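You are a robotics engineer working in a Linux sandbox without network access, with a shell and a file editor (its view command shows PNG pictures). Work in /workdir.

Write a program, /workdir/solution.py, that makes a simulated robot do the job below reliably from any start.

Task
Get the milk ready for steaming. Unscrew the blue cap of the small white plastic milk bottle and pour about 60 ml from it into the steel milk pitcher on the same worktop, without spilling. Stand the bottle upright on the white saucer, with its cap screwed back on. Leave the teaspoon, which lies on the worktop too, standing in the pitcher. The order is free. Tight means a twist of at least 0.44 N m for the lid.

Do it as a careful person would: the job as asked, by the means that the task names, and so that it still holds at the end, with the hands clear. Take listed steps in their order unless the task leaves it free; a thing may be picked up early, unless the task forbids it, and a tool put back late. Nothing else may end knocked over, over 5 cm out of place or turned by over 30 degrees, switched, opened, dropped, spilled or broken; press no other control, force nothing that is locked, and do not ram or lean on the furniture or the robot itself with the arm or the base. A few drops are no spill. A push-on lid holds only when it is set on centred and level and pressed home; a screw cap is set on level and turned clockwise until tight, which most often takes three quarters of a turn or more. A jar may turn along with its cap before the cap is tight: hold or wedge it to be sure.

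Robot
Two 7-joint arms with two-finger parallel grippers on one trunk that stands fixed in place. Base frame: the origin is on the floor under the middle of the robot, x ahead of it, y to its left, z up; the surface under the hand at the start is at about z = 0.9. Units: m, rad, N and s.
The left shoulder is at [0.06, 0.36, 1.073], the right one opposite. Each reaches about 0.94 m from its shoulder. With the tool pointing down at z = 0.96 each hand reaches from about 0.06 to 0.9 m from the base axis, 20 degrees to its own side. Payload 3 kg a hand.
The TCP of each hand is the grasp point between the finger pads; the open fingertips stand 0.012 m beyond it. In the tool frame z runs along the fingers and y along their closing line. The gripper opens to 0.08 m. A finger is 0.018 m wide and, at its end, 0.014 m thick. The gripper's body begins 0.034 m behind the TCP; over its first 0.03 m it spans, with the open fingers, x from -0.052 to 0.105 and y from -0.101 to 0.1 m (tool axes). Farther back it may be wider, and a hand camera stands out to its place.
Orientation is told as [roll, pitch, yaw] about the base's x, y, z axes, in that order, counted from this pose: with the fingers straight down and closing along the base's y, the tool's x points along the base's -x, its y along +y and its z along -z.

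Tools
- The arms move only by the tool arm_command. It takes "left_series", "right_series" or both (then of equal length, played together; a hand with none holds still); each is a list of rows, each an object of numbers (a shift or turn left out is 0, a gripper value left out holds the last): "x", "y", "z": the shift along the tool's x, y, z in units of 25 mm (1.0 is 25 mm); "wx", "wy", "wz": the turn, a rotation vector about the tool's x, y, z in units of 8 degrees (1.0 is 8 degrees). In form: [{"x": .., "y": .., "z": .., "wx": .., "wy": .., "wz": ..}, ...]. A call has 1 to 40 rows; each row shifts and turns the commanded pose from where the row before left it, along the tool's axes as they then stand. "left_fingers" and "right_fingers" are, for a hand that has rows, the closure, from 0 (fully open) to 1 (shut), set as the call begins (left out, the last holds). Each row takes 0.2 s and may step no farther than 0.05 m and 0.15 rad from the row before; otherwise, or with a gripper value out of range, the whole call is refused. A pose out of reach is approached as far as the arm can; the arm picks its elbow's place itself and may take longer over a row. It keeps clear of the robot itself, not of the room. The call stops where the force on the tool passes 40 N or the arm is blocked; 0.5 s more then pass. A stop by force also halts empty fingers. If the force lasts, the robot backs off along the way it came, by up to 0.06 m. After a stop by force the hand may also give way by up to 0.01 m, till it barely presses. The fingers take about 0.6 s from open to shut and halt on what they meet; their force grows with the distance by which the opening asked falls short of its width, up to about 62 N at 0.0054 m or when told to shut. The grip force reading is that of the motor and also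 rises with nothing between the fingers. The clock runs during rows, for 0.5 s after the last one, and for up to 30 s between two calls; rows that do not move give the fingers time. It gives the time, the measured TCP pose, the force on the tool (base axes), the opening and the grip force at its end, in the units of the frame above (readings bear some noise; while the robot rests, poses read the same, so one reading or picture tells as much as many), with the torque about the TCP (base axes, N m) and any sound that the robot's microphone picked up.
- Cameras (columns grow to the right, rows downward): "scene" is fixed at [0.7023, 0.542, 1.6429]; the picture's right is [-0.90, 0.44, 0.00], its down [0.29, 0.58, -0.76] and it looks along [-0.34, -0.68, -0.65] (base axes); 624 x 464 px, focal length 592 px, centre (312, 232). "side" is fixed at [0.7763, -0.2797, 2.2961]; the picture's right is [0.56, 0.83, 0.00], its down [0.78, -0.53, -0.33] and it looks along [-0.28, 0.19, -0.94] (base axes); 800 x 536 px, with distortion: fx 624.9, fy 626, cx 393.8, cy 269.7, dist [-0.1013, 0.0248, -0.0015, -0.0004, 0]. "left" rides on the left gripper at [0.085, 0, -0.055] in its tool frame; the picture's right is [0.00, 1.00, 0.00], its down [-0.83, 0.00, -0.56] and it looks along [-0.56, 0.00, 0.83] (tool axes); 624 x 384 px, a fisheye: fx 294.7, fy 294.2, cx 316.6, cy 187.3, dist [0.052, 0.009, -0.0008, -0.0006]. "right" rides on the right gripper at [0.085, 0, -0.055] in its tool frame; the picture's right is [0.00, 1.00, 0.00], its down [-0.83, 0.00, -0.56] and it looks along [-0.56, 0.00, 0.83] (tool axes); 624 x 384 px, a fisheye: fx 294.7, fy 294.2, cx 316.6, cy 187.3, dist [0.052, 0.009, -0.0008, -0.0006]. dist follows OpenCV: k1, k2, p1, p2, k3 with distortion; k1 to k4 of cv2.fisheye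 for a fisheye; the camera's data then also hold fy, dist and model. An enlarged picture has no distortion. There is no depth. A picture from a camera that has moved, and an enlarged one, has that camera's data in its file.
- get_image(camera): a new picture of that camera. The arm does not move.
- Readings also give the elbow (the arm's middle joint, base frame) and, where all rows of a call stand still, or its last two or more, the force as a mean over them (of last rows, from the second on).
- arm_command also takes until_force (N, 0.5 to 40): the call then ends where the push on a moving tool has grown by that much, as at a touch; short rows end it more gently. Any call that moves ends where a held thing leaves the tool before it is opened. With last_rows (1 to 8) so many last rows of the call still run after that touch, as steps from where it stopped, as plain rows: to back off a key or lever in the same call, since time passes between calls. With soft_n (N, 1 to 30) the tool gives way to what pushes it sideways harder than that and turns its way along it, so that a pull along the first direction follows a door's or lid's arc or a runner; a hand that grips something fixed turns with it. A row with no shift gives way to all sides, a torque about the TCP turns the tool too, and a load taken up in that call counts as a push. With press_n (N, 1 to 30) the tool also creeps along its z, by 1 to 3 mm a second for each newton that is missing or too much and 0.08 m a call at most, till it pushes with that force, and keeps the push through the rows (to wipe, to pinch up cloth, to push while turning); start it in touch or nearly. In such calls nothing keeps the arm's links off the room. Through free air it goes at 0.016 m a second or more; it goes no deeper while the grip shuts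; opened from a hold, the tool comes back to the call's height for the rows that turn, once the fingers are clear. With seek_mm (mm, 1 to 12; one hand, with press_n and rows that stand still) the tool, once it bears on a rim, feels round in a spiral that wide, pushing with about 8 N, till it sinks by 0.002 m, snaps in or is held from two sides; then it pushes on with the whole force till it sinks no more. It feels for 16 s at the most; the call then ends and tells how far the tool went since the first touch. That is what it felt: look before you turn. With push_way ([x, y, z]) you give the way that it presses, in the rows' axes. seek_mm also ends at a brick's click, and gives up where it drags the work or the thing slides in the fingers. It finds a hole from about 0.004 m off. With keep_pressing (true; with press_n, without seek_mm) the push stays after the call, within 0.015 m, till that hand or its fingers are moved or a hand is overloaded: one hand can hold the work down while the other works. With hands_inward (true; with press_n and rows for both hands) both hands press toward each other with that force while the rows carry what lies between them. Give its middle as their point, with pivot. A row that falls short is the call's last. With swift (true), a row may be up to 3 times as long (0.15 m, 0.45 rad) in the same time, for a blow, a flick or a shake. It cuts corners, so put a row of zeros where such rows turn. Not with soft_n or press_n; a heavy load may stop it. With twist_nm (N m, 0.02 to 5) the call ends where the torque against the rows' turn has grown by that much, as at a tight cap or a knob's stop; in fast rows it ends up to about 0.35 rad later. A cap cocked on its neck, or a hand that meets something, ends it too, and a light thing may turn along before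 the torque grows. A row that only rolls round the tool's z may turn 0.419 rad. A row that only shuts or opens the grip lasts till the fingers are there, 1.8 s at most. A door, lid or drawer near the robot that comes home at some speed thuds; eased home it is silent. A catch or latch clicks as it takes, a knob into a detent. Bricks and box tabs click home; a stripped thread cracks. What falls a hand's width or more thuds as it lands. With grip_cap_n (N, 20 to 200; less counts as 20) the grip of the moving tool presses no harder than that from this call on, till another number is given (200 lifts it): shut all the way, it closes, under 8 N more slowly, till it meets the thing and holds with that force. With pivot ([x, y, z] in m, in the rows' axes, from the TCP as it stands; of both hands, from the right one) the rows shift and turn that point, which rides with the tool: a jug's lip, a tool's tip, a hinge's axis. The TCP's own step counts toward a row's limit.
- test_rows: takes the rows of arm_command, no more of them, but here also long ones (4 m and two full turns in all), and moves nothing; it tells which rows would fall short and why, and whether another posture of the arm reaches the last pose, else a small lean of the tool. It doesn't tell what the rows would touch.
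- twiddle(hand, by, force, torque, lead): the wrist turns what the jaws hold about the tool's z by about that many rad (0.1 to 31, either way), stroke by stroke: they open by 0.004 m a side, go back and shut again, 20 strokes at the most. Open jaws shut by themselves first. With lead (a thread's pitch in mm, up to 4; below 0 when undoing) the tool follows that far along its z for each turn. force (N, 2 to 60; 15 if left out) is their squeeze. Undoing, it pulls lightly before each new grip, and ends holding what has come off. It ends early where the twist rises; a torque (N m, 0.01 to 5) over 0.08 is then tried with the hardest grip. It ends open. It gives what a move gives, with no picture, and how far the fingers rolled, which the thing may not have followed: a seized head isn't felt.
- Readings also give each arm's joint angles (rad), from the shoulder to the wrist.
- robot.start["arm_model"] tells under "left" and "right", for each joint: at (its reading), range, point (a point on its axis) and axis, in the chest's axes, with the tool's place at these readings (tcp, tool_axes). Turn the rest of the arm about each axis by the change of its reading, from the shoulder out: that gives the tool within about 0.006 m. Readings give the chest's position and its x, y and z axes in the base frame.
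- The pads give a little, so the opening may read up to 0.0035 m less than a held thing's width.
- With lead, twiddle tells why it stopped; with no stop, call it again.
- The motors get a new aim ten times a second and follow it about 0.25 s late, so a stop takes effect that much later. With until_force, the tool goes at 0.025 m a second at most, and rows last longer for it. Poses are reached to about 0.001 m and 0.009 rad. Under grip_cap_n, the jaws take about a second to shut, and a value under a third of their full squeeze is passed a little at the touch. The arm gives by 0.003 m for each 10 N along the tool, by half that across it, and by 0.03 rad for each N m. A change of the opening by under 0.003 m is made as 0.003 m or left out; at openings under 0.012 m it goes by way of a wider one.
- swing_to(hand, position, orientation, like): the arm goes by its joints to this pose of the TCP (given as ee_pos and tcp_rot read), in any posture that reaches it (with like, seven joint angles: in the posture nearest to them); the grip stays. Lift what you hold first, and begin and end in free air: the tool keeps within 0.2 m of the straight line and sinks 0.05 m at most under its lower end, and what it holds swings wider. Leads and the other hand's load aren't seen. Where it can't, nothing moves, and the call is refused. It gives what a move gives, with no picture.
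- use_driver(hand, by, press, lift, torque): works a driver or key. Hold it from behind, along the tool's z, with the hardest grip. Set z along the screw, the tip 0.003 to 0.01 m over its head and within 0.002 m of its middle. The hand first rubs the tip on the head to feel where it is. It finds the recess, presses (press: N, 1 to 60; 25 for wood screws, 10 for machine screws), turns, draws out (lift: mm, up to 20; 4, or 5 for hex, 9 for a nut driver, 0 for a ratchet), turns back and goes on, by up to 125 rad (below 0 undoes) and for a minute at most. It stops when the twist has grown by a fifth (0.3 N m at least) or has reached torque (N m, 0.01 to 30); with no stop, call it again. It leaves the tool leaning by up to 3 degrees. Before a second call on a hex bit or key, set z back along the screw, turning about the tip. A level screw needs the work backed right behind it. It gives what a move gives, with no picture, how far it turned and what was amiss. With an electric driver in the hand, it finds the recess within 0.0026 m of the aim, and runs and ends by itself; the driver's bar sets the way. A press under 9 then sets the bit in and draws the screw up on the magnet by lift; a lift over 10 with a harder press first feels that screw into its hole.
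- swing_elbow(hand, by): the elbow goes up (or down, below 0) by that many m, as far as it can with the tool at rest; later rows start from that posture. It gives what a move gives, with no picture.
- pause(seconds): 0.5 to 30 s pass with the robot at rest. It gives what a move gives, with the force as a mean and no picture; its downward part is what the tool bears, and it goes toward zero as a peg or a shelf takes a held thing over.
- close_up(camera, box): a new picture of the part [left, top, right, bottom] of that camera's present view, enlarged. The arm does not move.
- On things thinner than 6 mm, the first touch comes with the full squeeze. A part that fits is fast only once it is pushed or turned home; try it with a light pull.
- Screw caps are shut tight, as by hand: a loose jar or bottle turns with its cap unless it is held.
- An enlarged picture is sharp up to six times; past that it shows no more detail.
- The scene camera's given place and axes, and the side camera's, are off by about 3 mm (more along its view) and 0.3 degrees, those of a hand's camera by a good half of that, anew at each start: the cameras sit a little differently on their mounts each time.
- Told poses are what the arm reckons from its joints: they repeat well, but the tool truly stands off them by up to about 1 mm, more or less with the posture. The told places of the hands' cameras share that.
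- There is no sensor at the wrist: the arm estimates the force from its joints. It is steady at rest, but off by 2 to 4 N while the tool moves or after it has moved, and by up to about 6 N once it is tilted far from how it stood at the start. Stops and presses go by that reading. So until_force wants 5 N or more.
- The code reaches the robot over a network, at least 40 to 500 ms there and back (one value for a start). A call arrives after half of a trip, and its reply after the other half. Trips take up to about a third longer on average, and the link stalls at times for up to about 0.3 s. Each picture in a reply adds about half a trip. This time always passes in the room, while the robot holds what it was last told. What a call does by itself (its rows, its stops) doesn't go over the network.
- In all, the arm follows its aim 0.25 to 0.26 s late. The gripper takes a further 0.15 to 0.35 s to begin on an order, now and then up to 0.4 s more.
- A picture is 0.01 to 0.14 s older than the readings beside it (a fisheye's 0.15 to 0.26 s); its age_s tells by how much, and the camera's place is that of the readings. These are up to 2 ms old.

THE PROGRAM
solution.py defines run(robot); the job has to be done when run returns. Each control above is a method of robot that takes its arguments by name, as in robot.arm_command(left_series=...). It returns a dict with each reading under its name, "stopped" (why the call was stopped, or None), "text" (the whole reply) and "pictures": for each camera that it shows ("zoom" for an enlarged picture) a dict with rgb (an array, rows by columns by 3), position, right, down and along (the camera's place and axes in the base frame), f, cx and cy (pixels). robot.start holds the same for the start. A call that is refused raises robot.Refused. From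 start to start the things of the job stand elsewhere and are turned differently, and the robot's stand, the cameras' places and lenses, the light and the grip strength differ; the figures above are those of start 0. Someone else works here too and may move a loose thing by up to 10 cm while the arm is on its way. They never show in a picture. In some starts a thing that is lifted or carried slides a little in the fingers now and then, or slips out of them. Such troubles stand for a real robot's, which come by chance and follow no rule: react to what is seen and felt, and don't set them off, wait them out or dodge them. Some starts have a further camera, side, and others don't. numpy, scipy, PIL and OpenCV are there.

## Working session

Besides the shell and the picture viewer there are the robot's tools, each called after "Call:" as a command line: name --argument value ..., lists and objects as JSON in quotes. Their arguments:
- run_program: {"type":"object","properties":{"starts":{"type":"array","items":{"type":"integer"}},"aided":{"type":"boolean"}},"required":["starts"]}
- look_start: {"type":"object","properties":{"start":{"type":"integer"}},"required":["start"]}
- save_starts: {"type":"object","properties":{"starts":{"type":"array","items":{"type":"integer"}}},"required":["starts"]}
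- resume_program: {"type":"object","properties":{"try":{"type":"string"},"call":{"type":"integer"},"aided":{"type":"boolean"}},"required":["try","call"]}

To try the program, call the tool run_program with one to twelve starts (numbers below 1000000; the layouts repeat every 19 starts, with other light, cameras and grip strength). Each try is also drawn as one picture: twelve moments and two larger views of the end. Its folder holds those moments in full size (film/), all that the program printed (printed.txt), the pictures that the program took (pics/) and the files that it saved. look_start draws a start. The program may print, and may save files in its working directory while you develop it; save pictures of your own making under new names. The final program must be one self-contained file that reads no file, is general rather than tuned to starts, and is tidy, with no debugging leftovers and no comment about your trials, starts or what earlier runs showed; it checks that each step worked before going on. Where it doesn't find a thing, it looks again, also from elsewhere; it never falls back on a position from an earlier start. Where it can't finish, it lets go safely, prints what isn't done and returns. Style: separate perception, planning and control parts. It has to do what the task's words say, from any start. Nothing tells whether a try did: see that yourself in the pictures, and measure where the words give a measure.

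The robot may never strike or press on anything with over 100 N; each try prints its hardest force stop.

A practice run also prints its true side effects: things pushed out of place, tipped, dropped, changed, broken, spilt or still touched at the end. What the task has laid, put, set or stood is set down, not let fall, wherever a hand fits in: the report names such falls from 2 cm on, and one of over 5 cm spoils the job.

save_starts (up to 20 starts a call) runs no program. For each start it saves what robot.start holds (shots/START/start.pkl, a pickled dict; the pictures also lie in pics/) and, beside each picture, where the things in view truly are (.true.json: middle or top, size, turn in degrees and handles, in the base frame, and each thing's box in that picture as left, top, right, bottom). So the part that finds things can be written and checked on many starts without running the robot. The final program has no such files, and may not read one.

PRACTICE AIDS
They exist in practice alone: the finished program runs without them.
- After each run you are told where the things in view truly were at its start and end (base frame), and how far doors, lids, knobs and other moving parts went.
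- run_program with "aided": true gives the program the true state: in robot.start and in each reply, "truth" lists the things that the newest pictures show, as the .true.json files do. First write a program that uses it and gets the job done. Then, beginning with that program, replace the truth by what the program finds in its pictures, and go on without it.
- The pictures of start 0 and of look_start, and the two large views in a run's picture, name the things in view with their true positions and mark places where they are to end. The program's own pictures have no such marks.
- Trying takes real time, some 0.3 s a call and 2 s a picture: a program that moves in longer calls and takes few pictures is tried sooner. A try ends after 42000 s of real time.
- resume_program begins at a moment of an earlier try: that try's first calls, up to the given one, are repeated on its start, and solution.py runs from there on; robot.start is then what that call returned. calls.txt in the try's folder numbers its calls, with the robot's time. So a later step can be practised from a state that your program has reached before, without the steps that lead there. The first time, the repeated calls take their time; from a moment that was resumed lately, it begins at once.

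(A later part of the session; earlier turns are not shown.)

```bash
cd /workdir; python3 -c "
import numpy, scipy, cv2, PIL; print(numpy.__version__, scipy.__version__, cv2.__version__, PIL.__version__)
import importlib
for m in ['torch','sklearn','matplotlib','skimage','numba','mujoco']:
    try: importlib.import_module(m); print(m,'yes')
    except Exception as e: print(m,'no')
"; which gcc g++ cc; mkdir -p dev; cat > dev/common.py <<'E'
import pickle, json, glob, os, numpy as np
def load(s):
    d=pickle.load(open(f'/workdir/shots/{s}/start.pkl','rb'))
    T={}
    for f in glob.glob(f'/workdir/shots/{s}/pics/*.true.json'):
        cam=os.path.basename(f).split('_')[1].split('.')[0]
        for t in json.load(open(f))['things']:
            e=T.setdefault(t['name'],dict(t)); 
            e.setdefault('boxes',{})
            if 'box' in t: e['boxes'][cam]=t['box']
    return d,T
E
cd dev; python3 -c "
from common import *
for s in range(19):
    d,T=load(s)
    print('==',s,list(d['pictures']),d['left_ee_pos'],d['right_ee_pos'],d['left_tcp_rot'],d['right_tcp_rot'],d['chest position'],d['pictures']['scene']['position'],d['pictures']['scene']['along'], d['pictures']['scene']['f'])
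    for n in ['milk bottle','lid','milk pitcher','saucer','teaspoon']:
        t=T.get(n)
        print('   ',n,t and (t['centre'],t['size'],t['yaw'],t['foot_top_z'],list(t['boxes'])))
    print('    others',[(n,t['centre']) for n,t in T.items() if n not in ['milk bottle','lid','milk pitcher','saucer','teaspoon'] and 'button' not in n])
"
```

```text
2.3.5 1.16.1 4.12.0 12.3.0
torch no
sklearn no
matplotlib no
skimage no
numba no
mujoco yes
== 0 ['scene', 'right', 'left', 'side'] [0.4811, 0.0641, 1.3127] [0.4578, -0.2975, 1.2451] [0.0, 0.002, 0.002] [0.0, 0.0, 0.002] [-0.0001, 0.0, 1.0728] [0.7023 0.542  1.6429] [-0.335  -0.6818 -0.6503] 592.1
    milk bottle ([0.46, -0.156, 0.976], [0.072, 0.072, 0.153], -157.0, [0.9, 1.053], ['side', 'scene', 'right', 'left'])
    lid ([0.46, -0.156, 1.048], [0.042, 0.042, 0.016], -157.0, [1.04, 1.056], ['side', 'scene', 'right', 'left'])
    milk pitcher ([0.346, -0.008, 0.948], [0.118, 0.083, 0.097], -156.0, [0.9, 0.997], ['side', 'scene', 'right', 'left'])
    saucer ([0.659, -0.163, 0.909], [0.12, 0.12, 0.018], 23.0, [0.9, 0.918], ['side', 'scene', 'right', 'left'])
    teaspoon ([0.736, -0.018, 0.907], [0.14, 0.029, 0.014], -20.0, [0.9, 0.914], ['side', 'scene', 'right', 'left'])
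    others [('chocolate syrup lid', [0.288, -0.534, 1.104]), ('stemmed glass', [0.355, -0.465, 0.981]), ('steam wand', [0.471, 0.325, 1.104]), ('shot glass', [0.511, -0.509, 0.934]), ('syrup cap', [0.353, -0.669, 1.202]), ('steam dial', [0.537, 0.415, 1.123]), ('chocolate syrup bottle', [0.307, -0.573, 1.003])]
== 1 ['scene', 'right', 'left', 'side'] [0.4783, 0.0821, 1.331] [0.4854, -0.294, 1.3313] [0.0, 0.0, 0.002] [0.0, 0.0, 0.0] [-0.0001, 0.0, 1.0731] [ 1.0856 -0.4698  1.5615] [-0.6964  0.406  -0.5918] 447.8
    milk bottle ([0.479, -0.151, 0.976], [0.072, 0.072, 0.153], -143.0, [0.9, 1.053], ['side', 'scene', 'right', 'left'])
    lid ([0.479, -0.151, 1.048], [0.042, 0.042, 0.016], -144.0, [1.04, 1.056], ['side', 'scene', 'right', 'left'])
    milk pitcher ([0.376, 0.01, 0.948], [0.118, 0.083, 0.097], 15.0, [0.9, 0.997], ['side', 'scene', 'right', 'left'])
    saucer ([0.683, -0.219, 0.909], [0.12, 0.12, 0.018], 91.0, [0.9, 0.918], ['side', 'scene', 'right', 'left'])
    teaspoon ([0.548, 0.069, 0.907], [0.14, 0.029, 0.014], 97.0, [0.9, 0.914], ['side', 'scene', 'right', 'left'])
    others [('chocolate syrup lid', [0.338, -0.484, 1.104]), ('syrup cap', [0.403, -0.619, 1.202]), ('steam wand', [0.521, 0.375, 1.104]), ('stemmed glass', [0.405, -0.415, 0.981]), ('chocolate syrup bottle', [0.357, -0.523, 1.003]), ('shot glass', [0.561, -0.459, 0.934]), ('steam dial', [0.587, 0.465, 1.123])]
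== 2 ['scene', 'right', 'left', 'side'] [0.4698, 0.1214, 1.278] [0.4691, -0.2346, 1.3219] [0.002, 0.0, 0.0] [0.0, 0.0, 0.0] [0.0, -0.0, 1.073] [ 0.2359 -0.6927  1.623 ] [ 0.2358  0.7519 -0.6156] 637.4
    milk bottle ([0.404, -0.239, 0.976], [0.072, 0.072, 0.153], 164.0, [0.9, 1.053], ['side', 'scene', 'right', 'left'])
    lid ([0.404, -0.239, 1.048], [0.042, 0.042, 0.016], 164.0, [1.04, 1.056], ['side', 'scene', 'right', 'left'])
    milk pitcher ([0.447, 0.121, 0.948], [0.118, 0.083, 0.097], -36.0, [0.9, 0.997], ['side', 'scene', 'right', 'left'])
    saucer ([0.719, -0.112, 0.909], [0.12, 0.12, 0.018], 5.0, [0.9, 0.918], ['side', 'scene', 'right', 'left'])
    teaspoon ([0.568, 0.13, 0.907], [0.14, 0.029, 0.014], -85.0, [0.9, 0.914], ['side', 'scene', 'right', 'left'])
    others [('steam wand', [0.521, 0.375, 1.104]), ('chocolate syrup lid', [0.338, -0.484, 1.104]), ('stemmed glass', [0.405, -0.415, 0.981]), ('steam dial', [0.587, 0.465, 1.123]), ('syrup cap', [0.403, -0.619, 1.202])]
== 3 ['scene', 'right', 'left', 'side'] [0.459, 0.1563, 1.2734] [0.5724, -0.2879, 1.2648] [0.0, 0.0, -0.002] [0.002, 0.002, -0.002] [0.0001, 0.0, 1.0729] [0.2112 0.584  1.6155] [ 0.2205 -0.742  -0.633 ] 637.4
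    milk bottle ([0.431, -0.113, 0.976], [0.072, 0.072, 0.153], 63.0, [0.9, 1.053], ['side', 'scene', 'right', 'left'])
    lid ([0.431, -0.113, 1.048], [0.042, 0.042, 0.016], 63.0, [1.04, 1.056], ['side', 'scene', 'right', 'left'])
    milk pitcher ([0.437, 0.116, 0.948], [0.118, 0.083, 0.097], -119.0, [0.9, 0.997], ['side', 'scene', 'right', 'left'])
    saucer ([0.604, -0.162, 0.909], [0.12, 0.12, 0.018], 42.0, [0.9, 0.918], ['side', 'scene', 'right', 'left'])
    teaspoon ([0.633, 0.054, 0.907], [0.14, 0.029, 0.014], 141.0, [0.9, 0.914], ['side', 'scene', 'right', 'left'])
    others [('steam wand', [0.471, 0.375, 1.104]), ('steam dial', [0.537, 0.465, 1.123]), ('stemmed glass', [0.355, -0.415, 0.981]), ('chocolate syrup lid', [0.288, -0.484, 1.104]), ('shot glass', [0.511, -0.459, 0.934]), ('drip grid', [0.556, 0.423, 0.932])]
== 4 ['scene', 'right', 'left', 'side'] [0.4722, 0.1119, 1.234] [0.3939, -0.3335, 1.3004] [0.0, 0.0, 0.0] [0.0, 0.002, 0.0] [-0.0001, 0.0, 1.073] [ 1.2322 -0.1892  1.9928] [-0.6376  0.0601 -0.768 ] 637.4
    milk bottle ([0.414, -0.241, 0.976], [0.072, 0.072, 0.153], -13.0, [0.9, 1.053], ['side', 'scene', 'right', 'left'])
    lid ([0.414, -0.241, 1.048], [0.042, 0.042, 0.016], -13.0, [1.04, 1.056], ['side', 'scene', 'right', 'left'])
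    milk pitcher ([0.488, 0.059, 0.948], [0.118, 0.083, 0.097], 8.0, [0.9, 0.997], ['side', 'scene', 'right', 'left'])
    saucer ([0.659, -0.13, 0.909], [0.12, 0.12, 0.018], 67.0, [0.9, 0.918], ['side', 'scene', 'right', 'left'])
    teaspoon ([0.425, -0.085, 0.907], [0.14, 0.029, 0.014], 121.0, [0.9, 0.914], ['side', 'scene', 'right', 'left'])
    others [('steam wand', [0.471, 0.325, 1.104]), ('chocolate syrup lid', [0.288, -0.534, 1.104]), ('steam dial', [0.537, 0.415, 1.123]), ('stemmed glass', [0.355, -0.465, 0.981]), ('syrup cap', [0.353, -0.669, 1.202]), ('chocolate syrup bottle', [0.307, -0.573, 1.003]), ('drip grid', [0.556, 0.373, 0.932])]
== 5 ['scene', 'right', 'left', 'side'] [0.5701, 0.2667, 1.3153] [0.5122, -0.272, 1.2909] [0.0, 0.0, 0.0] [0.002, 0.002, 0.0] [-0.0001, -0.0, 1.073] [ 1.1408 -0.2067  2.1132] [-0.5321  0.2025 -0.8221] 574.9
    milk bottle ([0.443, -0.146, 0.976], [0.072, 0.072, 0.153], 41.0, [0.9, 1.053], ['side', 'scene', 'right', 'left'])
    lid ([0.443, -0.146, 1.048], [0.042, 0.042, 0.016], 41.0, [1.04, 1.056], ['side', 'scene', 'right', 'left'])
    milk pitcher ([0.418, 0.194, 0.948], [0.118, 0.083, 0.097], -159.0, [0.9, 0.997], ['side', 'scene', 'right', 'left'])
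    saucer ([0.681, -0.13, 0.909], [0.12, 0.12, 0.018], -16.0, [0.9, 0.918], ['side', 'scene', 'right', 'left'])
    teaspoon ([0.606, 0.125, 0.907], [0.14, 0.029, 0.014], 60.0, [0.9, 0.914], ['side', 'scene', 'right', 'left'])
    others [('steam wand', [0.521, 0.375, 1.104]), ('steam dial', [0.587, 0.465, 1.123]), ('chocolate syrup lid', [0.338, -0.484, 1.104]), ('stemmed glass', [0.405, -0.415, 0.981]), ('hopper lid', [0.51, 0.656, 1.222]), ('shot glass', [0.561, -0.459, 0.934]), ('drip grid', [0.606, 0.423, 0.932])]
== 6 ['scene', 'right', 'left', 'side'] [0.4732, 0.1057, 1.2352] [0.5657, -0.3011, 1.2696] [0.0, 0.0, 0.0] [0.0, 0.0, 0.002] [0.0, -0.0002, 1.073] [0.9611 0.4441 1.6531] [-0.5389 -0.5445 -0.6428] 583.9
    milk bottle ([0.394, -0.188, 0.976], [0.072, 0.072, 0.153], -82.0, [0.9, 1.053], ['side', 'scene', 'right', 'left'])
    lid ([0.394, -0.188, 1.048], [0.042, 0.042, 0.016], -82.0, [1.04, 1.056], ['side', 'scene', 'right', 'left'])
    milk pitcher ([0.634, 0.166, 0.948], [0.118, 0.083, 0.097], 93.0, [0.9, 0.997], ['side', 'scene', 'right', 'left'])
    saucer ([0.622, -0.284, 0.909], [0.12, 0.12, 0.018], -42.0, [0.9, 0.918], ['side', 'scene', 'right', 'left'])
    teaspoon ([0.472, 0.037, 0.907], [0.14, 0.029, 0.014], -4.0, [0.9, 0.914], ['side', 'scene', 'right', 'left'])
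    others [('steam wand', [0.471, 0.375, 1.104]), ('chocolate syrup lid', [0.288, -0.484, 1.104]), ('stemmed glass', [0.355, -0.415, 0.981]), ('shot glass', [0.511, -0.459, 0.934]), ('steam dial', [0.537, 0.465, 1.123]), ('syrup cap', [0.353, -0.619, 1.202])]
== 7 ['scene', 'right', 'left', 'side'] [0.5099, 0.2096, 1.2671] [0.5022, -0.2808, 1.2958] [0.0, 0.0, 0.0] [0.0, 0.0, 0.0] [0.0, -0.0001, 1.0728] [ 1.264  -0.2963  1.6238] [-0.7123  0.3213 -0.624 ] 485.9
    milk bottle ([0.46, -0.177, 0.976], [0.072, 0.072, 0.153], -138.0, [0.9, 1.053], ['side', 'scene', 'right', 'left'])
    lid ([0.46, -0.177, 1.048], [0.042, 0.042, 0.016], -138.0, [1.04, 1.056], ['side', 'scene', 'right', 'left'])
    milk pitcher ([0.581, 0.135, 0.948], [0.118, 0.083, 0.097], 29.0, [0.9, 0.997], ['side', 'scene', 'right', 'left'])
    saucer ([0.77, -0.132, 0.909], [0.12, 0.12, 0.018], -69.0, [0.9, 0.918], ['side', 'scene', 'right', 'left'])
    teaspoon ([0.892, 0.211, 0.907], [0.14, 0.029, 0.014], 70.0, [0.9, 0.914], ['side', 'scene', 'right', 'left'])
    others [('chocolate syrup lid', [0.388, -0.434, 1.104]), ('steam wand', [0.571, 0.425, 1.104]), ('syrup cap', [0.453, -0.569, 1.202]), ('stemmed glass', [0.455, -0.365, 0.981]), ('steam dial', [0.637, 0.515, 1.123]), ('chocolate syrup bottle', [0.407, -0.473, 1.003]), ('shot glass', [0.611, -0.409, 0.934])]
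== 8 ['scene', 'right', 'left', 'side'] [0.4814, 0.0607, 1.3302] [0.4491, -0.37, 1.2863] [0.002, 0.005, 0.0] [0.0, 0.0, 0.002] [0.0001, 0.0, 1.0731] [1.0121 0.792  1.9391] [-0.3454 -0.6326 -0.6932] 606.0
    milk bottle ([0.403, -0.24, 0.976], [0.072, 0.072, 0.153], -176.0, [0.9, 1.053], ['side', 'scene', 'right', 'left'])
    lid ([0.403, -0.24, 1.048], [0.042, 0.042, 0.016], -176.0, [1.04, 1.056], ['side', 'scene', 'right', 'left'])
    milk pitcher ([0.543, -0.085, 0.948], [0.118, 0.083, 0.097], 113.0, [0.9, 0.997], ['side', 'scene', 'right', 'left'])
    saucer ([0.714, -0.177, 0.909], [0.12, 0.12, 0.018], 90.0, [0.9, 0.918], ['side', 'scene', 'right', 'left'])
    teaspoon ([0.863, 0.18, 0.907], [0.14, 0.029, 0.014], -118.0, [0.9, 0.914], ['side', 'scene', 'right', 'left'])
    others [('chocolate syrup lid', [0.338, -0.484, 1.104]), ('syrup cap', [0.403, -0.619, 1.202]), ('stemmed glass', [0.405, -0.415, 0.981]), ('chocolate syrup bottle', [0.357, -0.523, 1.003]), ('syrup bottle', [0.403, -0.619, 1.054]), ('shot glass', [0.561, -0.459, 0.934]), ('steam wand', [0.521, 0.375, 1.104])]
== 9 ['scene', 'right', 'left', 'side'] [0.4972, 0.2138, 1.2863] [0.503, -0.2624, 1.2829] [0.0, -0.002, 0.002] [0.0, -0.002, 0.0] [-0.0003, 0.0001, 1.073] [ 1.1586 -0.3408  1.6039] [-0.6934  0.3336 -0.6387] 453.0
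    milk bottle ([0.466, -0.132, 0.976], [0.072, 0.072, 0.153], -86.0, [0.9, 1.053], ['side', 'scene', 'right', 'left'])
    lid ([0.466, -0.132, 1.048], [0.042, 0.042, 0.016], -86.0, [1.04, 1.056], ['side', 'scene', 'right', 'left'])
    milk pitcher ([0.532, 0.04, 0.948], [0.118, 0.083, 0.097], 150.0, [0.9, 0.997], ['side', 'scene', 'right', 'left'])
    saucer ([0.735, -0.116, 0.909], [0.12, 0.12, 0.018], 135.0, [0.9, 0.918], ['side', 'scene', 'right', 'left'])
    teaspoon ([0.699, 0.195, 0.907], [0.14, 0.029, 0.014], -150.0, [0.9, 0.914], ['side', 'scene', 'right', 'left'])
    others [('steam wand', [0.521, 0.425, 1.104]), ('chocolate syrup lid', [0.338, -0.434, 1.104]), ('stemmed glass', [0.405, -0.365, 0.981]), ('steam dial', [0.587, 0.515, 1.123]), ('shot glass', [0.561, -0.409, 0.934]), ('chocolate syrup bottle', [0.357, -0.473, 1.003])]
== 10 ['scene', 'right', 'left', 'side'] [0.5149, 0.2107, 1.2407] [0.5728, -0.2846, 1.3304] [0.002, 0.0, -0.002] [0.0, 0.0, 0.0] [0.0, -0.0001, 1.0727] [ 1.0951 -0.2142  1.6118] [-0.7454  0.1914 -0.6386] 439.6
    milk bottle ([0.421, -0.175, 0.976], [0.072, 0.072, 0.153], 50.0, [0.9, 1.053], ['side', 'scene', 'right', 'left'])
    lid ([0.421, -0.175, 1.048], [0.042, 0.042, 0.016], 50.0, [1.04, 1.056], ['side', 'scene', 'right', 'left'])
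    milk pitcher ([0.352, 0.053, 0.948], [0.118, 0.083, 0.097], 105.0, [0.9, 0.997], ['side', 'scene', 'right', 'left'])
    saucer ([0.696, -0.012, 0.909], [0.12, 0.12, 0.018], 88.0, [0.9, 0.918], ['side', 'scene', 'right', 'left'])
    teaspoon ([0.573, 0.096, 0.907], [0.14, 0.029, 0.014], 62.0, [0.9, 0.914], ['side', 'scene', 'right', 'left'])
    others [('steam wand', [0.521, 0.425, 1.104]), ('steam dial', [0.587, 0.515, 1.123]), ('syrup cap', [0.403, -0.569, 1.202]), ('chocolate syrup lid', [0.338, -0.434, 1.104]), ('stemmed glass', [0.405, -0.365, 0.981]), ('drip grid', [0.606, 0.473, 0.932]), ('shot glass', [0.561, -0.409, 0.934])]
== 11 ['scene', 'right', 'left', 'side'] [0.5069, 0.158, 1.2619] [0.5479, -0.3652, 1.302] [0.0, 0.0, -0.002] [-0.002, 0.002, 0.0] [-0.0, 0.0001, 1.0729] [ 0.966  -0.3614  1.8411] [-0.4794  0.3131 -0.8199] 399.5
    milk bottle ([0.461, -0.197, 0.976], [0.072, 0.072, 0.153], -159.0, [0.9, 1.053], ['side', 'scene', 'right', 'left'])
    lid ([0.461, -0.197, 1.048], [0.042, 0.042, 0.016], -160.0, [1.04, 1.056], ['side', 'scene', 'right', 'left'])
    milk pitcher ([0.386, 0.019, 0.948], [0.118, 0.083, 0.097], -177.0, [0.9, 0.997], ['side', 'scene', 'right', 'left'])
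    saucer ([0.713, -0.251, 0.909], [0.12, 0.12, 0.018], -156.0, [0.9, 0.918], ['side', 'scene', 'right', 'left'])
    teaspoon ([0.588, 0.205, 0.907], [0.14, 0.029, 0.014], 11.0, [0.9, 0.914], ['side', 'scene', 'right', 'left'])
    others [('steam wand', [0.521, 0.375, 1.104]), ('syrup cap', [0.403, -0.619, 1.202]), ('chocolate syrup lid', [0.338, -0.484, 1.104]), ('steam dial', [0.587, 0.465, 1.123]), ('stemmed glass', [0.405, -0.415, 0.981]), ('shot glass', [0.561, -0.459, 0.934]), ('chocolate syrup bottle', [0.357, -0.523, 1.003])]
== 12 ['scene', 'right', 'left', 'side'] [0.4706, 0.1201, 1.2545] [0.4678, -0.2984, 1.3335] [0.002, -0.002, 0.0] [0.0, 0.0, 0.0] [-0.0, -0.0002, 1.073] [ 1.1081 -0.0704  1.7328] [-0.6802 -0.0047 -0.733 ] 580.7
    milk bottle ([0.507, -0.151, 0.976], [0.072, 0.072, 0.153], -96.0, [0.9, 1.053], ['side', 'scene', 'right', 'left'])
    lid ([0.507, -0.151, 1.048], [0.042, 0.042, 0.016], -96.0, [1.04, 1.056], ['side', 'scene', 'right', 'left'])
    milk pitcher ([0.622, -0.026, 0.948], [0.118, 0.083, 0.097], -3.0, [0.9, 0.997], ['side', 'scene', 'right', 'left'])
    saucer ([0.648, -0.237, 0.909], [0.12, 0.12, 0.018], -66.0, [0.9, 0.918], ['side', 'scene', 'right', 'left'])
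    teaspoon ([0.632, 0.158, 0.907], [0.14, 0.029, 0.014], 131.0, [0.9, 0.914], ['side', 'scene', 'right', 'left'])
    others [('steam wand', [0.521, 0.325, 1.104]), ('steam dial', [0.587, 0.415, 1.123]), ('chocolate syrup lid', [0.338, -0.534, 1.104]), ('stemmed glass', [0.405, -0.465, 0.981]), ('syrup cap', [0.403, -0.669, 1.202]), ('drip grid', [0.606, 0.373, 0.932])]
== 13 ['scene', 'right', 'left', 'side'] [0.4911, 0.214, 1.2675] [0.4823, -0.2162, 1.3134] [0.0, 0.0, 0.0] [0.002, 0.0, 0.0] [-0.0002, 0.0001, 1.073] [ 0.5755 -0.676   1.5757] [-0.2122  0.7979 -0.5641] 577.0
    milk bottle ([0.396, -0.109, 0.976], [0.072, 0.072, 0.153], -170.0, [0.9, 1.053], ['side', 'scene', 'right', 'left'])
    lid ([0.396, -0.109, 1.048], [0.042, 0.042, 0.016], -170.0, [1.04, 1.056], ['side', 'scene', 'right', 'left'])
    milk pitcher ([0.526, 0.114, 0.948], [0.118, 0.083, 0.097], -123.0, [0.9, 0.997], ['side', 'scene', 'right', 'left'])
    saucer ([0.59, -0.063, 0.909], [0.12, 0.12, 0.018], 86.0, [0.9, 0.918], ['side', 'scene', 'right', 'left'])
    teaspoon ([0.677, 0.125, 0.907], [0.14, 0.029, 0.014], 44.0, [0.9, 0.914], ['side', 'scene', 'right', 'left'])
    others [('steam wand', [0.471, 0.375, 1.104]), ('steam dial', [0.537, 0.465, 1.123]), ('chocolate syrup lid', [0.288, -0.484, 1.104]), ('drip grid', [0.556, 0.423, 0.932]), ('stemmed glass', [0.355, -0.415, 0.981]), ('syrup cap', [0.353, -0.619, 1.202]), ('drip tray', [0.543, 0.451, 0.916])]
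== 14 ['scene', 'right', 'left', 'side'] [0.586, 0.1755, 1.2604] [0.542, -0.2573, 1.2491] [0.002, 0.0, -0.002] [0.0, 0.0, 0.0] [0.0001, -0.0002, 1.0731] [ 1.4533 -0.3914  1.9129] [-0.7025  0.325  -0.6332] 637.4
    milk bottle ([0.436, -0.166, 0.976], [0.072, 0.072, 0.153], 88.0, [0.9, 1.053], ['side', 'scene', 'right', 'left'])
    lid ([0.436, -0.166, 1.048], [0.042, 0.042, 0.016], 88.0, [1.04, 1.056], ['side', 'scene', 'right', 'left'])
    milk pitcher ([0.387, 0.159, 0.948], [0.118, 0.083, 0.097], 111.0, [0.9, 0.997], ['side', 'scene', 'right', 'left'])
    saucer ([0.69, -0.126, 0.909], [0.12, 0.12, 0.018], 7.0, [0.9, 0.918], ['side', 'scene', 'right', 'left'])
    teaspoon ([0.872, 0.172, 0.907], [0.14, 0.029, 0.014], -52.0, [0.9, 0.914], ['side', 'scene', 'right', 'left'])
    others [('steam wand', [0.521, 0.375, 1.104]), ('steam dial', [0.587, 0.465, 1.123]), ('chocolate syrup lid', [0.338, -0.484, 1.104]), ('stemmed glass', [0.405, -0.415, 0.981]), ('shot glass', [0.561, -0.459, 0.934]), ('drip grid', [0.606, 0.423, 0.932]), ('chocolate syrup bottle', [0.357, -0.523, 1.003])]
== 15 ['scene', 'right', 'left', 'side'] [0.5598, 0.2802, 1.2712] [0.4803, -0.2365, 1.2605] [0.0, 0.0, 0.0] [0.0, 0.0, 0.0] [-0.0001, -0.0002, 1.0729] [ 1.1649 -0.2649  1.604 ] [-0.7114  0.2966 -0.6371] 460.3
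    milk bottle ([0.613, -0.058, 0.976], [0.072, 0.072, 0.153], -8.0, [0.9, 1.053], ['side', 'scene', 'right', 'left'])
    lid ([0.613, -0.058, 1.048], [0.042, 0.042, 0.016], -8.0, [1.04, 1.056], ['side', 'scene', 'right', 'left'])
    milk pitcher ([0.516, 0.104, 0.948], [0.118, 0.083, 0.097], 52.0, [0.9, 0.997], ['side', 'scene', 'right', 'left'])
    saucer ([0.74, -0.07, 0.909], [0.12, 0.12, 0.018], -103.0, [0.9, 0.918], ['side', 'scene', 'right', 'left'])
    teaspoon ([0.78, 0.141, 0.907], [0.14, 0.029, 0.014], 167.0, [0.9, 0.914], ['side', 'scene', 'right', 'left'])
    others [('steam wand', [0.571, 0.375, 1.104]), ('steam dial', [0.637, 0.465, 1.123]), ('chocolate syrup lid', [0.388, -0.484, 1.104]), ('stemmed glass', [0.455, -0.415, 0.981]), ('hopper lid', [0.56, 0.656, 1.222]), ('drip grid', [0.656, 0.423, 0.932]), ('water tank', [0.514, 0.555, 1.0])]
== 16 ['scene', 'right', 'left', 'side'] [0.6303, 0.2672, 1.2772] [0.4598, -0.1528, 1.3236] [0.0, 0.0, 0.0] [0.0, 0.0, 0.0] [-0.0, 0.0001, 1.073] [ 1.2207 -0.147   1.7333] [-0.6642  0.2    -0.7203] 408.5
    milk bottle ([0.553, -0.094, 0.976], [0.072, 0.072, 0.153], -108.0, [0.9, 1.053], ['side', 'scene', 'right', 'left'])
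    lid ([0.553, -0.094, 1.048], [0.042, 0.042, 0.016], -109.0, [1.04, 1.056], ['side', 'scene', 'right', 'left'])
    milk pitcher ([0.438, 0.192, 0.948], [0.118, 0.083, 0.097], 124.0, [0.9, 0.997], ['side', 'scene', 'right', 'left'])
    saucer ([0.695, -0.093, 0.909], [0.12, 0.12, 0.018], -69.0, [0.9, 0.918], ['side', 'scene', 'right', 'left'])
    teaspoon ([0.9, 0.065, 0.907], [0.14, 0.029, 0.014], 165.0, [0.9, 0.914], ['side', 'scene', 'right', 'left'])
    others [('steam wand', [0.571, 0.375, 1.104]), ('steam dial', [0.637, 0.465, 1.123]), ('drip grid', [0.656, 0.423, 0.932]), ('hopper lid', [0.56, 0.656, 1.222]), ('chocolate syrup lid', [0.388, -0.484, 1.104]), ('drip tray', [0.643, 0.451, 0.916]), ('water tank', [0.514, 0.555, 1.0])]
== 17 ['scene', 'right', 'left', 'side'] [0.6107, 0.3403, 1.2732] [0.5544, -0.1973, 1.2718] [0.0, 0.0, 0.0] [0.0, 0.0, 0.0] [-0.0001, -0.0001, 1.0731] [0.9764 0.4158 1.7881] [-0.479  -0.4646 -0.7448] 630.6
    milk bottle ([0.518, -0.085, 0.976], [0.072, 0.072, 0.153], -7.0, [0.9, 1.053], ['side', 'scene', 'right', 'left'])
    lid ([0.518, -0.085, 1.048], [0.042, 0.042, 0.016], -7.0, [1.04, 1.056], ['side', 'scene', 'right', 'left'])
    milk pitcher ([0.65, 0.201, 0.948], [0.118, 0.083, 0.097], -103.0, [0.9, 0.997], ['side', 'scene', 'right', 'left'])
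    saucer ([0.675, -0.167, 0.909], [0.12, 0.12, 0.018], 140.0, [0.9, 0.918], ['side', 'scene', 'right', 'left'])
    teaspoon ([0.563, 0.143, 0.907], [0.14, 0.029, 0.014], 93.0, [0.9, 0.914], ['side', 'scene', 'right', 'left'])
    others [('steam wand', [0.521, 0.425, 1.104]), ('steam dial', [0.587, 0.515, 1.123]), ('chocolate syrup lid', [0.338, -0.434, 1.104]), ('drip grid', [0.606, 0.473, 0.932]), ('stemmed glass', [0.405, -0.365, 0.981]), ('drip tray', [0.593, 0.501, 0.916]), ('grounds drawer', [0.613, 0.635, 1.0])]
== 18 ['scene', 'right', 'left', 'side'] [0.608, 0.1452, 1.2432] [0.4677, -0.291, 1.2683] [0.0, 0.0, 0.0] [0.0, 0.0, 0.0] [0.0001, -0.0001, 1.073] [ 1.4379 -0.0818  1.9577] [-0.7459 -0.0166 -0.6658] 637.4
    milk bottle ([0.504, -0.16, 0.976], [0.072, 0.072, 0.153], 158.0, [0.9, 1.053], ['side', 'scene', 'right', 'left'])
    lid ([0.504, -0.16, 1.048], [0.042, 0.042, 0.016], 158.0, [1.04, 1.056], ['side', 'scene', 'right', 'left'])
    milk pitcher ([0.389, 0.07, 0.948], [0.118, 0.083, 0.097], -78.0, [0.9, 0.997], ['side', 'scene', 'right', 'left'])
    saucer ([0.677, -0.321, 0.909], [0.12, 0.12, 0.018], 20.0, [0.9, 0.918], ['side', 'scene', 'right', 'left'])
    teaspoon ([0.53, 0.197, 0.907], [0.14, 0.029, 0.014], 35.0, [0.9, 0.914], ['side', 'scene', 'right', 'left'])
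    others [('steam wand', [0.521, 0.375, 1.104]), ('chocolate syrup lid', [0.338, -0.484, 1.104]), ('stemmed glass', [0.405, -0.415, 0.981]), ('syrup cap', [0.403, -0.619, 1.202]), ('steam dial', [0.587, 0.465, 1.123]), ('chocolate syrup bottle', [0.357, -0.523, 1.003]), ('shot glass', [0.561, -0.459, 0.934])]which: no gcc in (/usr/local/sbin:/usr/local/bin:/usr/sbin:/usr/bin:/sbin:/bin)
which: no g++ in (/usr/local/sbin:/usr/local/bin:/usr/sbin:/usr/bin:/sbin:/bin)
which: no cc in (/usr/local/sbin:/usr/local/bin:/usr/sbin:/usr/bin:/sbin:/bin)
```

```bash
cd /workdir/dev; mkdir -p out; cat > mont.py <<'E'
from common import *
import cv2,sys
def mont(ims,cols,name):
    h=max(i.shape[0] for i in ims); w=max(i.shape[1] for i in ims)
    rows=(len(ims)+cols-1)//cols
    M=np.zeros((rows*h,cols*w,3),np.uint8)
    for k,i in enumerate(ims):
        if i.ndim==2: i=np.dstack([i]*3)
        M[k//cols*h:k//cols*h+i.shape[0],k%cols*w:k%cols*w+i.shape[1]]=i
    cv2.imwrite(name,M[:,:,::-1])
if __name__=='__main__':
    for cam in ['scene','left','right']:
        ims=[]
        for s in range(1,10):
            d,T=load(s); im=d['pictures'][cam]['rgb'].copy(); cv2.putText(im,str(s),(5,25),0,0.8,(255,255,0),2); ims.append(im)
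        mont(ims,3,f'out/m_{cam}_a.png')
        ims=[]
        for s in range(10,19):
            d,T=load(s); im=d['pictures'][cam]['rgb'].copy(); cv2.putText(im,str(s),(5,25),0,0.8,(255,255,0),2); ims.append(im)
        mont(ims,3,f'out/m_{cam}_b.png')
E
python3 mont.py
```

```text
(no output)
```

View /workdir/dev/out/m_scene_a.png

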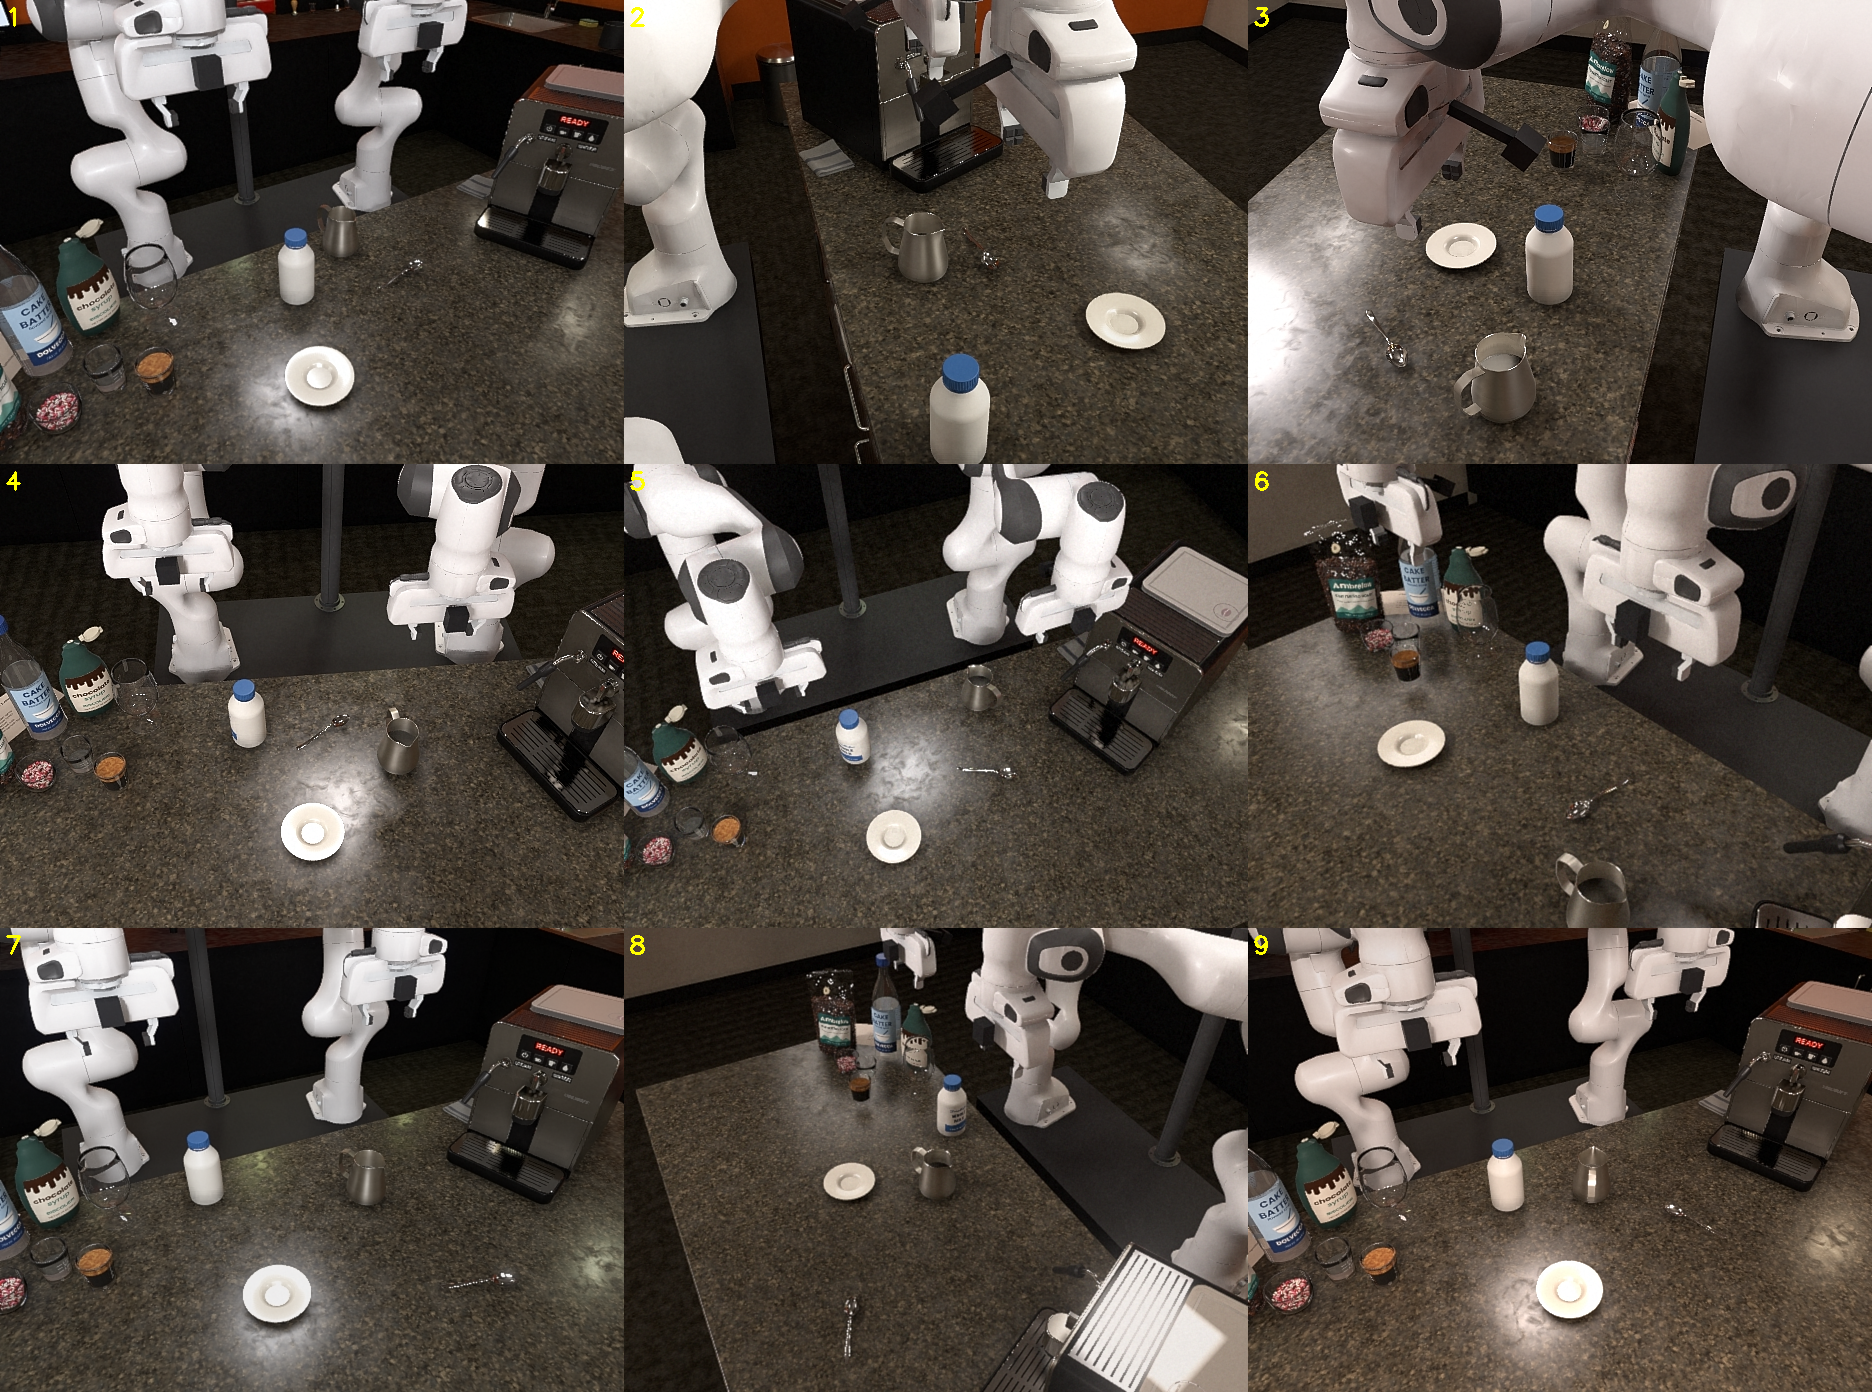

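View /workdir/dev/out/m_scene_b.png

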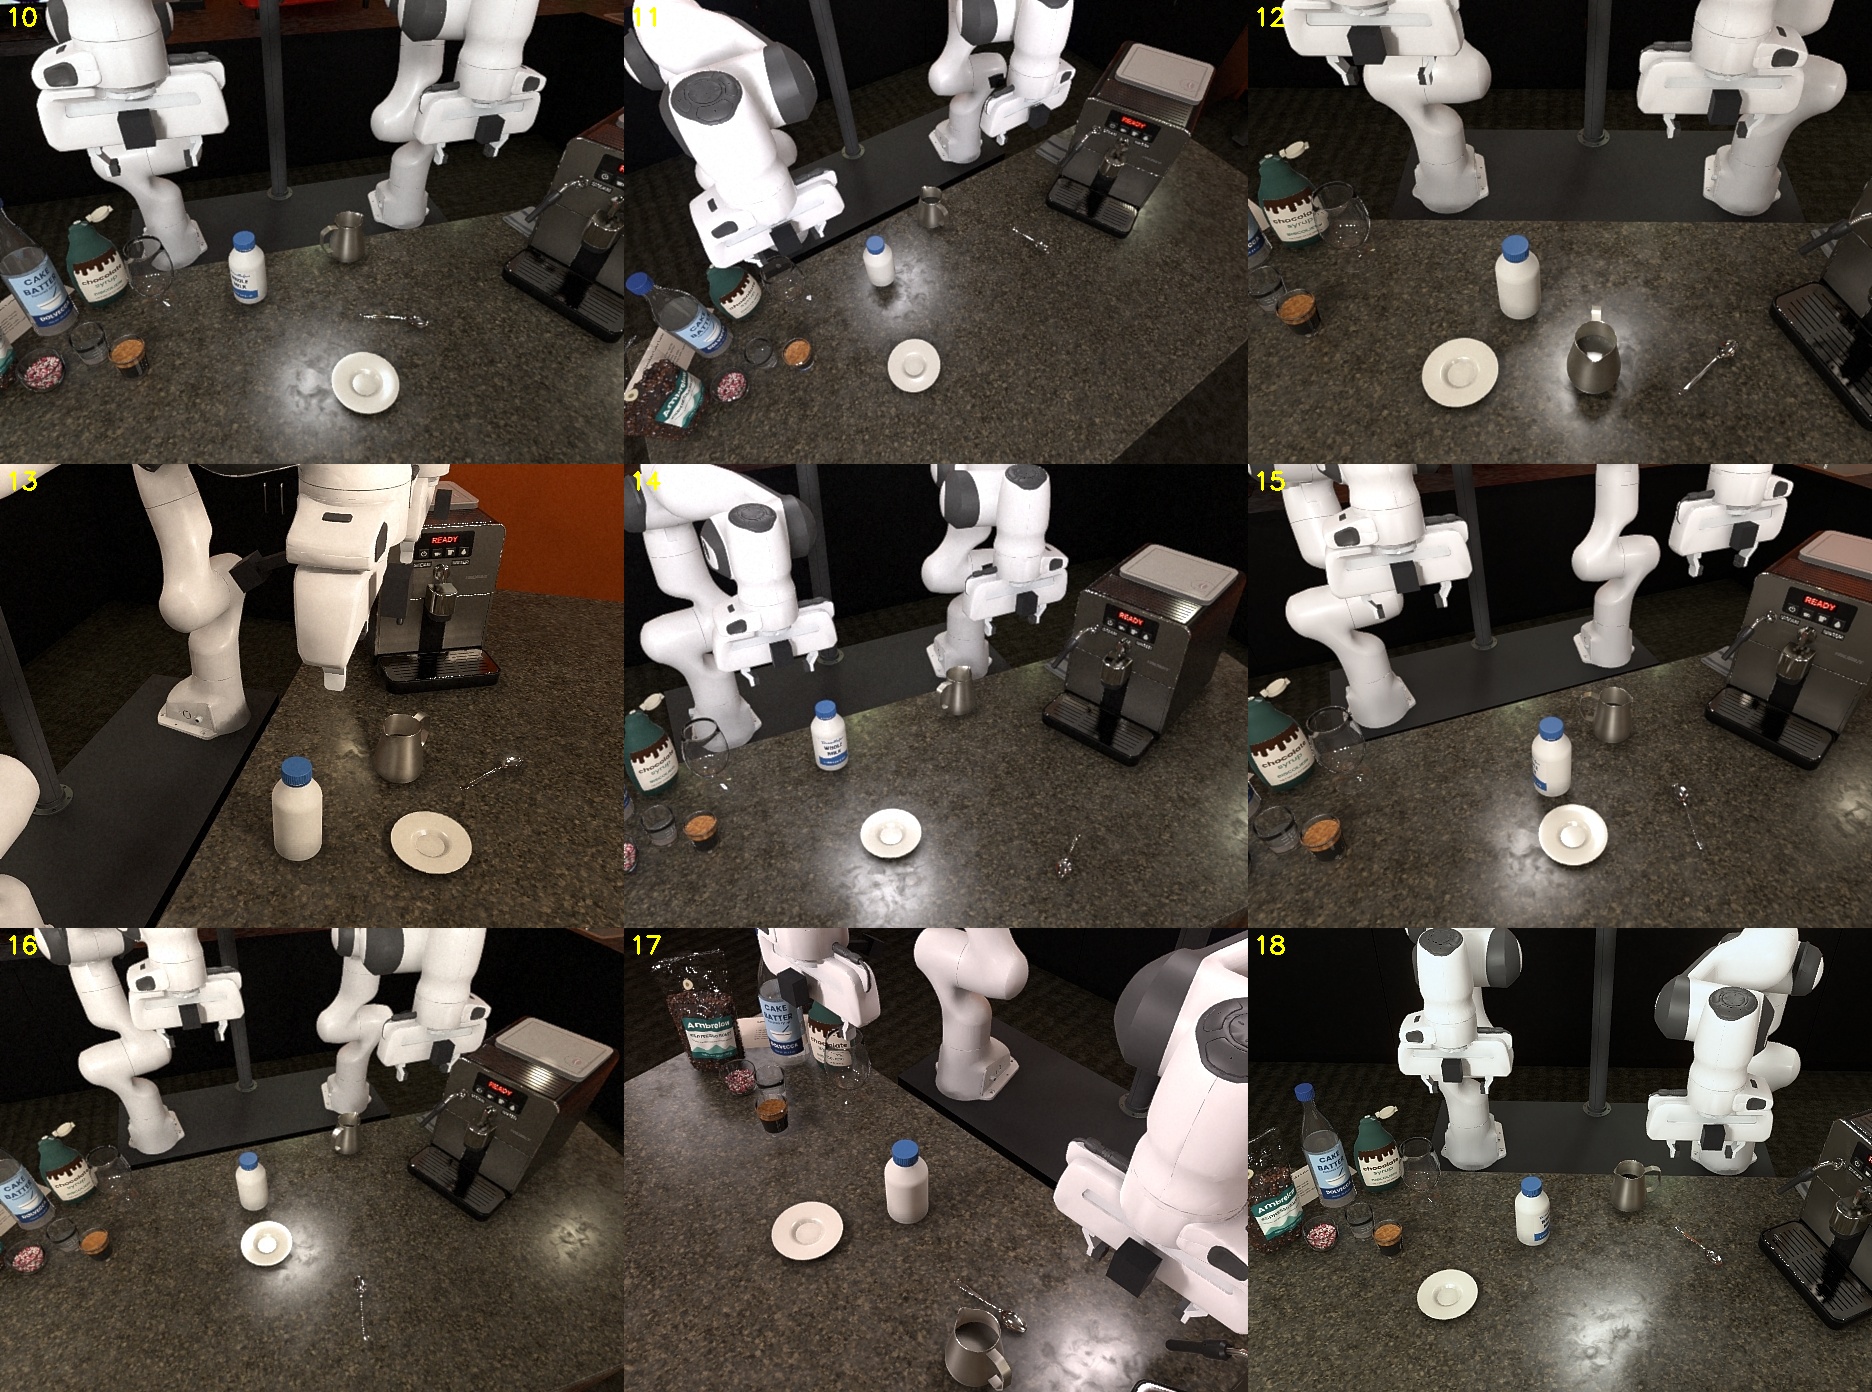

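```bash
cd /workdir; cat > dev/lib0.py <<'E'
import numpy as np, pickle, time
from scipy.spatial.transform import Rotation as Rot
R0=np.diag([-1.,1.,-1.])
def rpy2R(r): return Rot.from_euler('xyz',r).as_matrix()@R0
def R2rpy(R): return Rot.from_matrix(R@R0.T).as_euler('xyz')
def rot(ax,a): 
    ax=np.array(ax,float); return Rot.from_rotvec(ax/np.linalg.norm(ax)*a).as_matrix()
X,Y,Z=np.eye(3)
def rows_between(p0,Ra,p1,Rb,step=0.04,turn=0.13,n=None):
    rv=Rot.from_matrix(Ra.T@Rb).as_rotvec()
    if n is None: n=max(1,int(np.ceil(max(np.linalg.norm(p1-p0)/step,np.linalg.norm(rv)/turn))))
    rows=[];R=Ra
    for k in range(n):
        d=R.T@(p1-p0)/n/0.025; w=rv/n/np.radians(8)
        rows.append(dict(x=float(d[0]),y=float(d[1]),z=float(d[2]),wx=float(w[0]),wy=float(w[1]),wz=float(w[2])))
        R=R@Rot.from_rotvec(rv/n).as_matrix()
    return rows
class Bot:
    def __init__(s,robot):
        s.r=robot; s.last=robot.start; s.truth={}; s.n=0; s.note(robot.start)
    def note(s,o):
        if 'left_ee_pos' in o: s.last=o
        for t in o.get('truth',[]) or []:
            s.truth[t['name']]=t
        return o
    def pose(s,h): return np.array(s.last[h+'_ee_pos']),rpy2R(s.last[h+'_tcp_rot'])
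    def move(s,h,p,R=None,step=0.04,turn=0.13,**kw):
        p0,Ra=s.pose(h)
        if R is None: R=Ra
        rows=rows_between(p0,Ra,np.array(p,float),R,step,turn)
        for i in range(0,len(rows),40):
            o=s.note(s.r.arm_command(**{h+'_series':rows[i:i+40]},**kw))
            if o['stopped']: print('STOP',o['stopped']); break
        p1,R1=s.pose(h)
        print('move',h,np.round(p,4),'err',np.round((p1-p)*1000,1),np.round(np.degrees(Rot.from_matrix(R1@R.T).as_rotvec()),1),'q',s.last[h+'_joint angles'],'F',s.last[h+'_contact_force'],'T',s.last[h+'_ft_torque'],'t',s.last['clock'])
        return o
    def pic(s,cam,name=None):
        o=s.note(s.r.get_image(camera=cam)); p=o['pictures'][cam]
        if name: pickle.dump((p,{k:v for k,v in s.last.items() if k!='pictures'},s.truth),open(name+'.pkl','wb'))
        return p
def cam_pose(eye,target,up):
    """tool pose so that hand camera at eye looks at target with picture-up near 'up'"""
    a=np.array(target,float)-eye; a/=np.linalg.norm(a)
    r=np.cross(a,up); r/=np.linalg.norm(r); d=np.cross(a,r)
    C=np.array([[0,1,0],[-0.8275,0,-0.5615],[-0.5615,0,0.8275]]).T
    R=np.array([r,d,a]).T@C.T
    R=Rot.from_matrix(R).as_matrix()
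    return np.array(eye)-R@np.array([0.085,0,-0.055]),R
E
cat > dev/e1.py <<'E'
def run(robot):
    b=Bot(robot)
    print(robot.start.keys()); print(robot.start['truth'])
    print([m for m in dir(robot) if not m.startswith('_')])
    bt=np.array(b.truth['milk bottle']['centre']); pt=np.array(b.truth['milk pitcher']['centre']); sp=np.array(b.truth['teaspoon']['centre']); sa=np.array(b.truth['saucer']['centre'])
    t=time.time()
    o=b.move('left',[pt[0]+0.06,pt[1],1.15],R0)
    print(time.time()-t,o['text'],o.keys(),o['pictures'].keys())
    t=time.time(); p=b.pic('left','a'); print(time.time()-t)
    o=robot.close_up(camera='left',box=[200,0,420,140]); print(o['text'],{k:v for k,v in o['pictures']['zoom'].items() if k!='rgb'},o['pictures']['zoom']['rgb'].shape)
    o=b.move('left',[sp[0]-0.02,sp[1],1.02],R0)
    b.pic('left','b')
    o=robot.close_up(camera='left',box=[200,40,420,260])
    for n in ['milk bottle','milk pitcher','saucer','teaspoon']:
        t=[t for t in robot.start['truth'] if t['name']==n][0]; print(t)
    for box in ([220,200,300,300],[325,245,400,335],[100,275,190,350],[60,375,180,430]):
        o=robot.close_up(camera='scene',box=box)
    print(robot.test_rows(left_series=[dict(x=-20)]))
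    print(robot.pause(seconds=1)['text'])
E
cat dev/lib0.py dev/e1.py > solution.py
```

```text
(no output)
```

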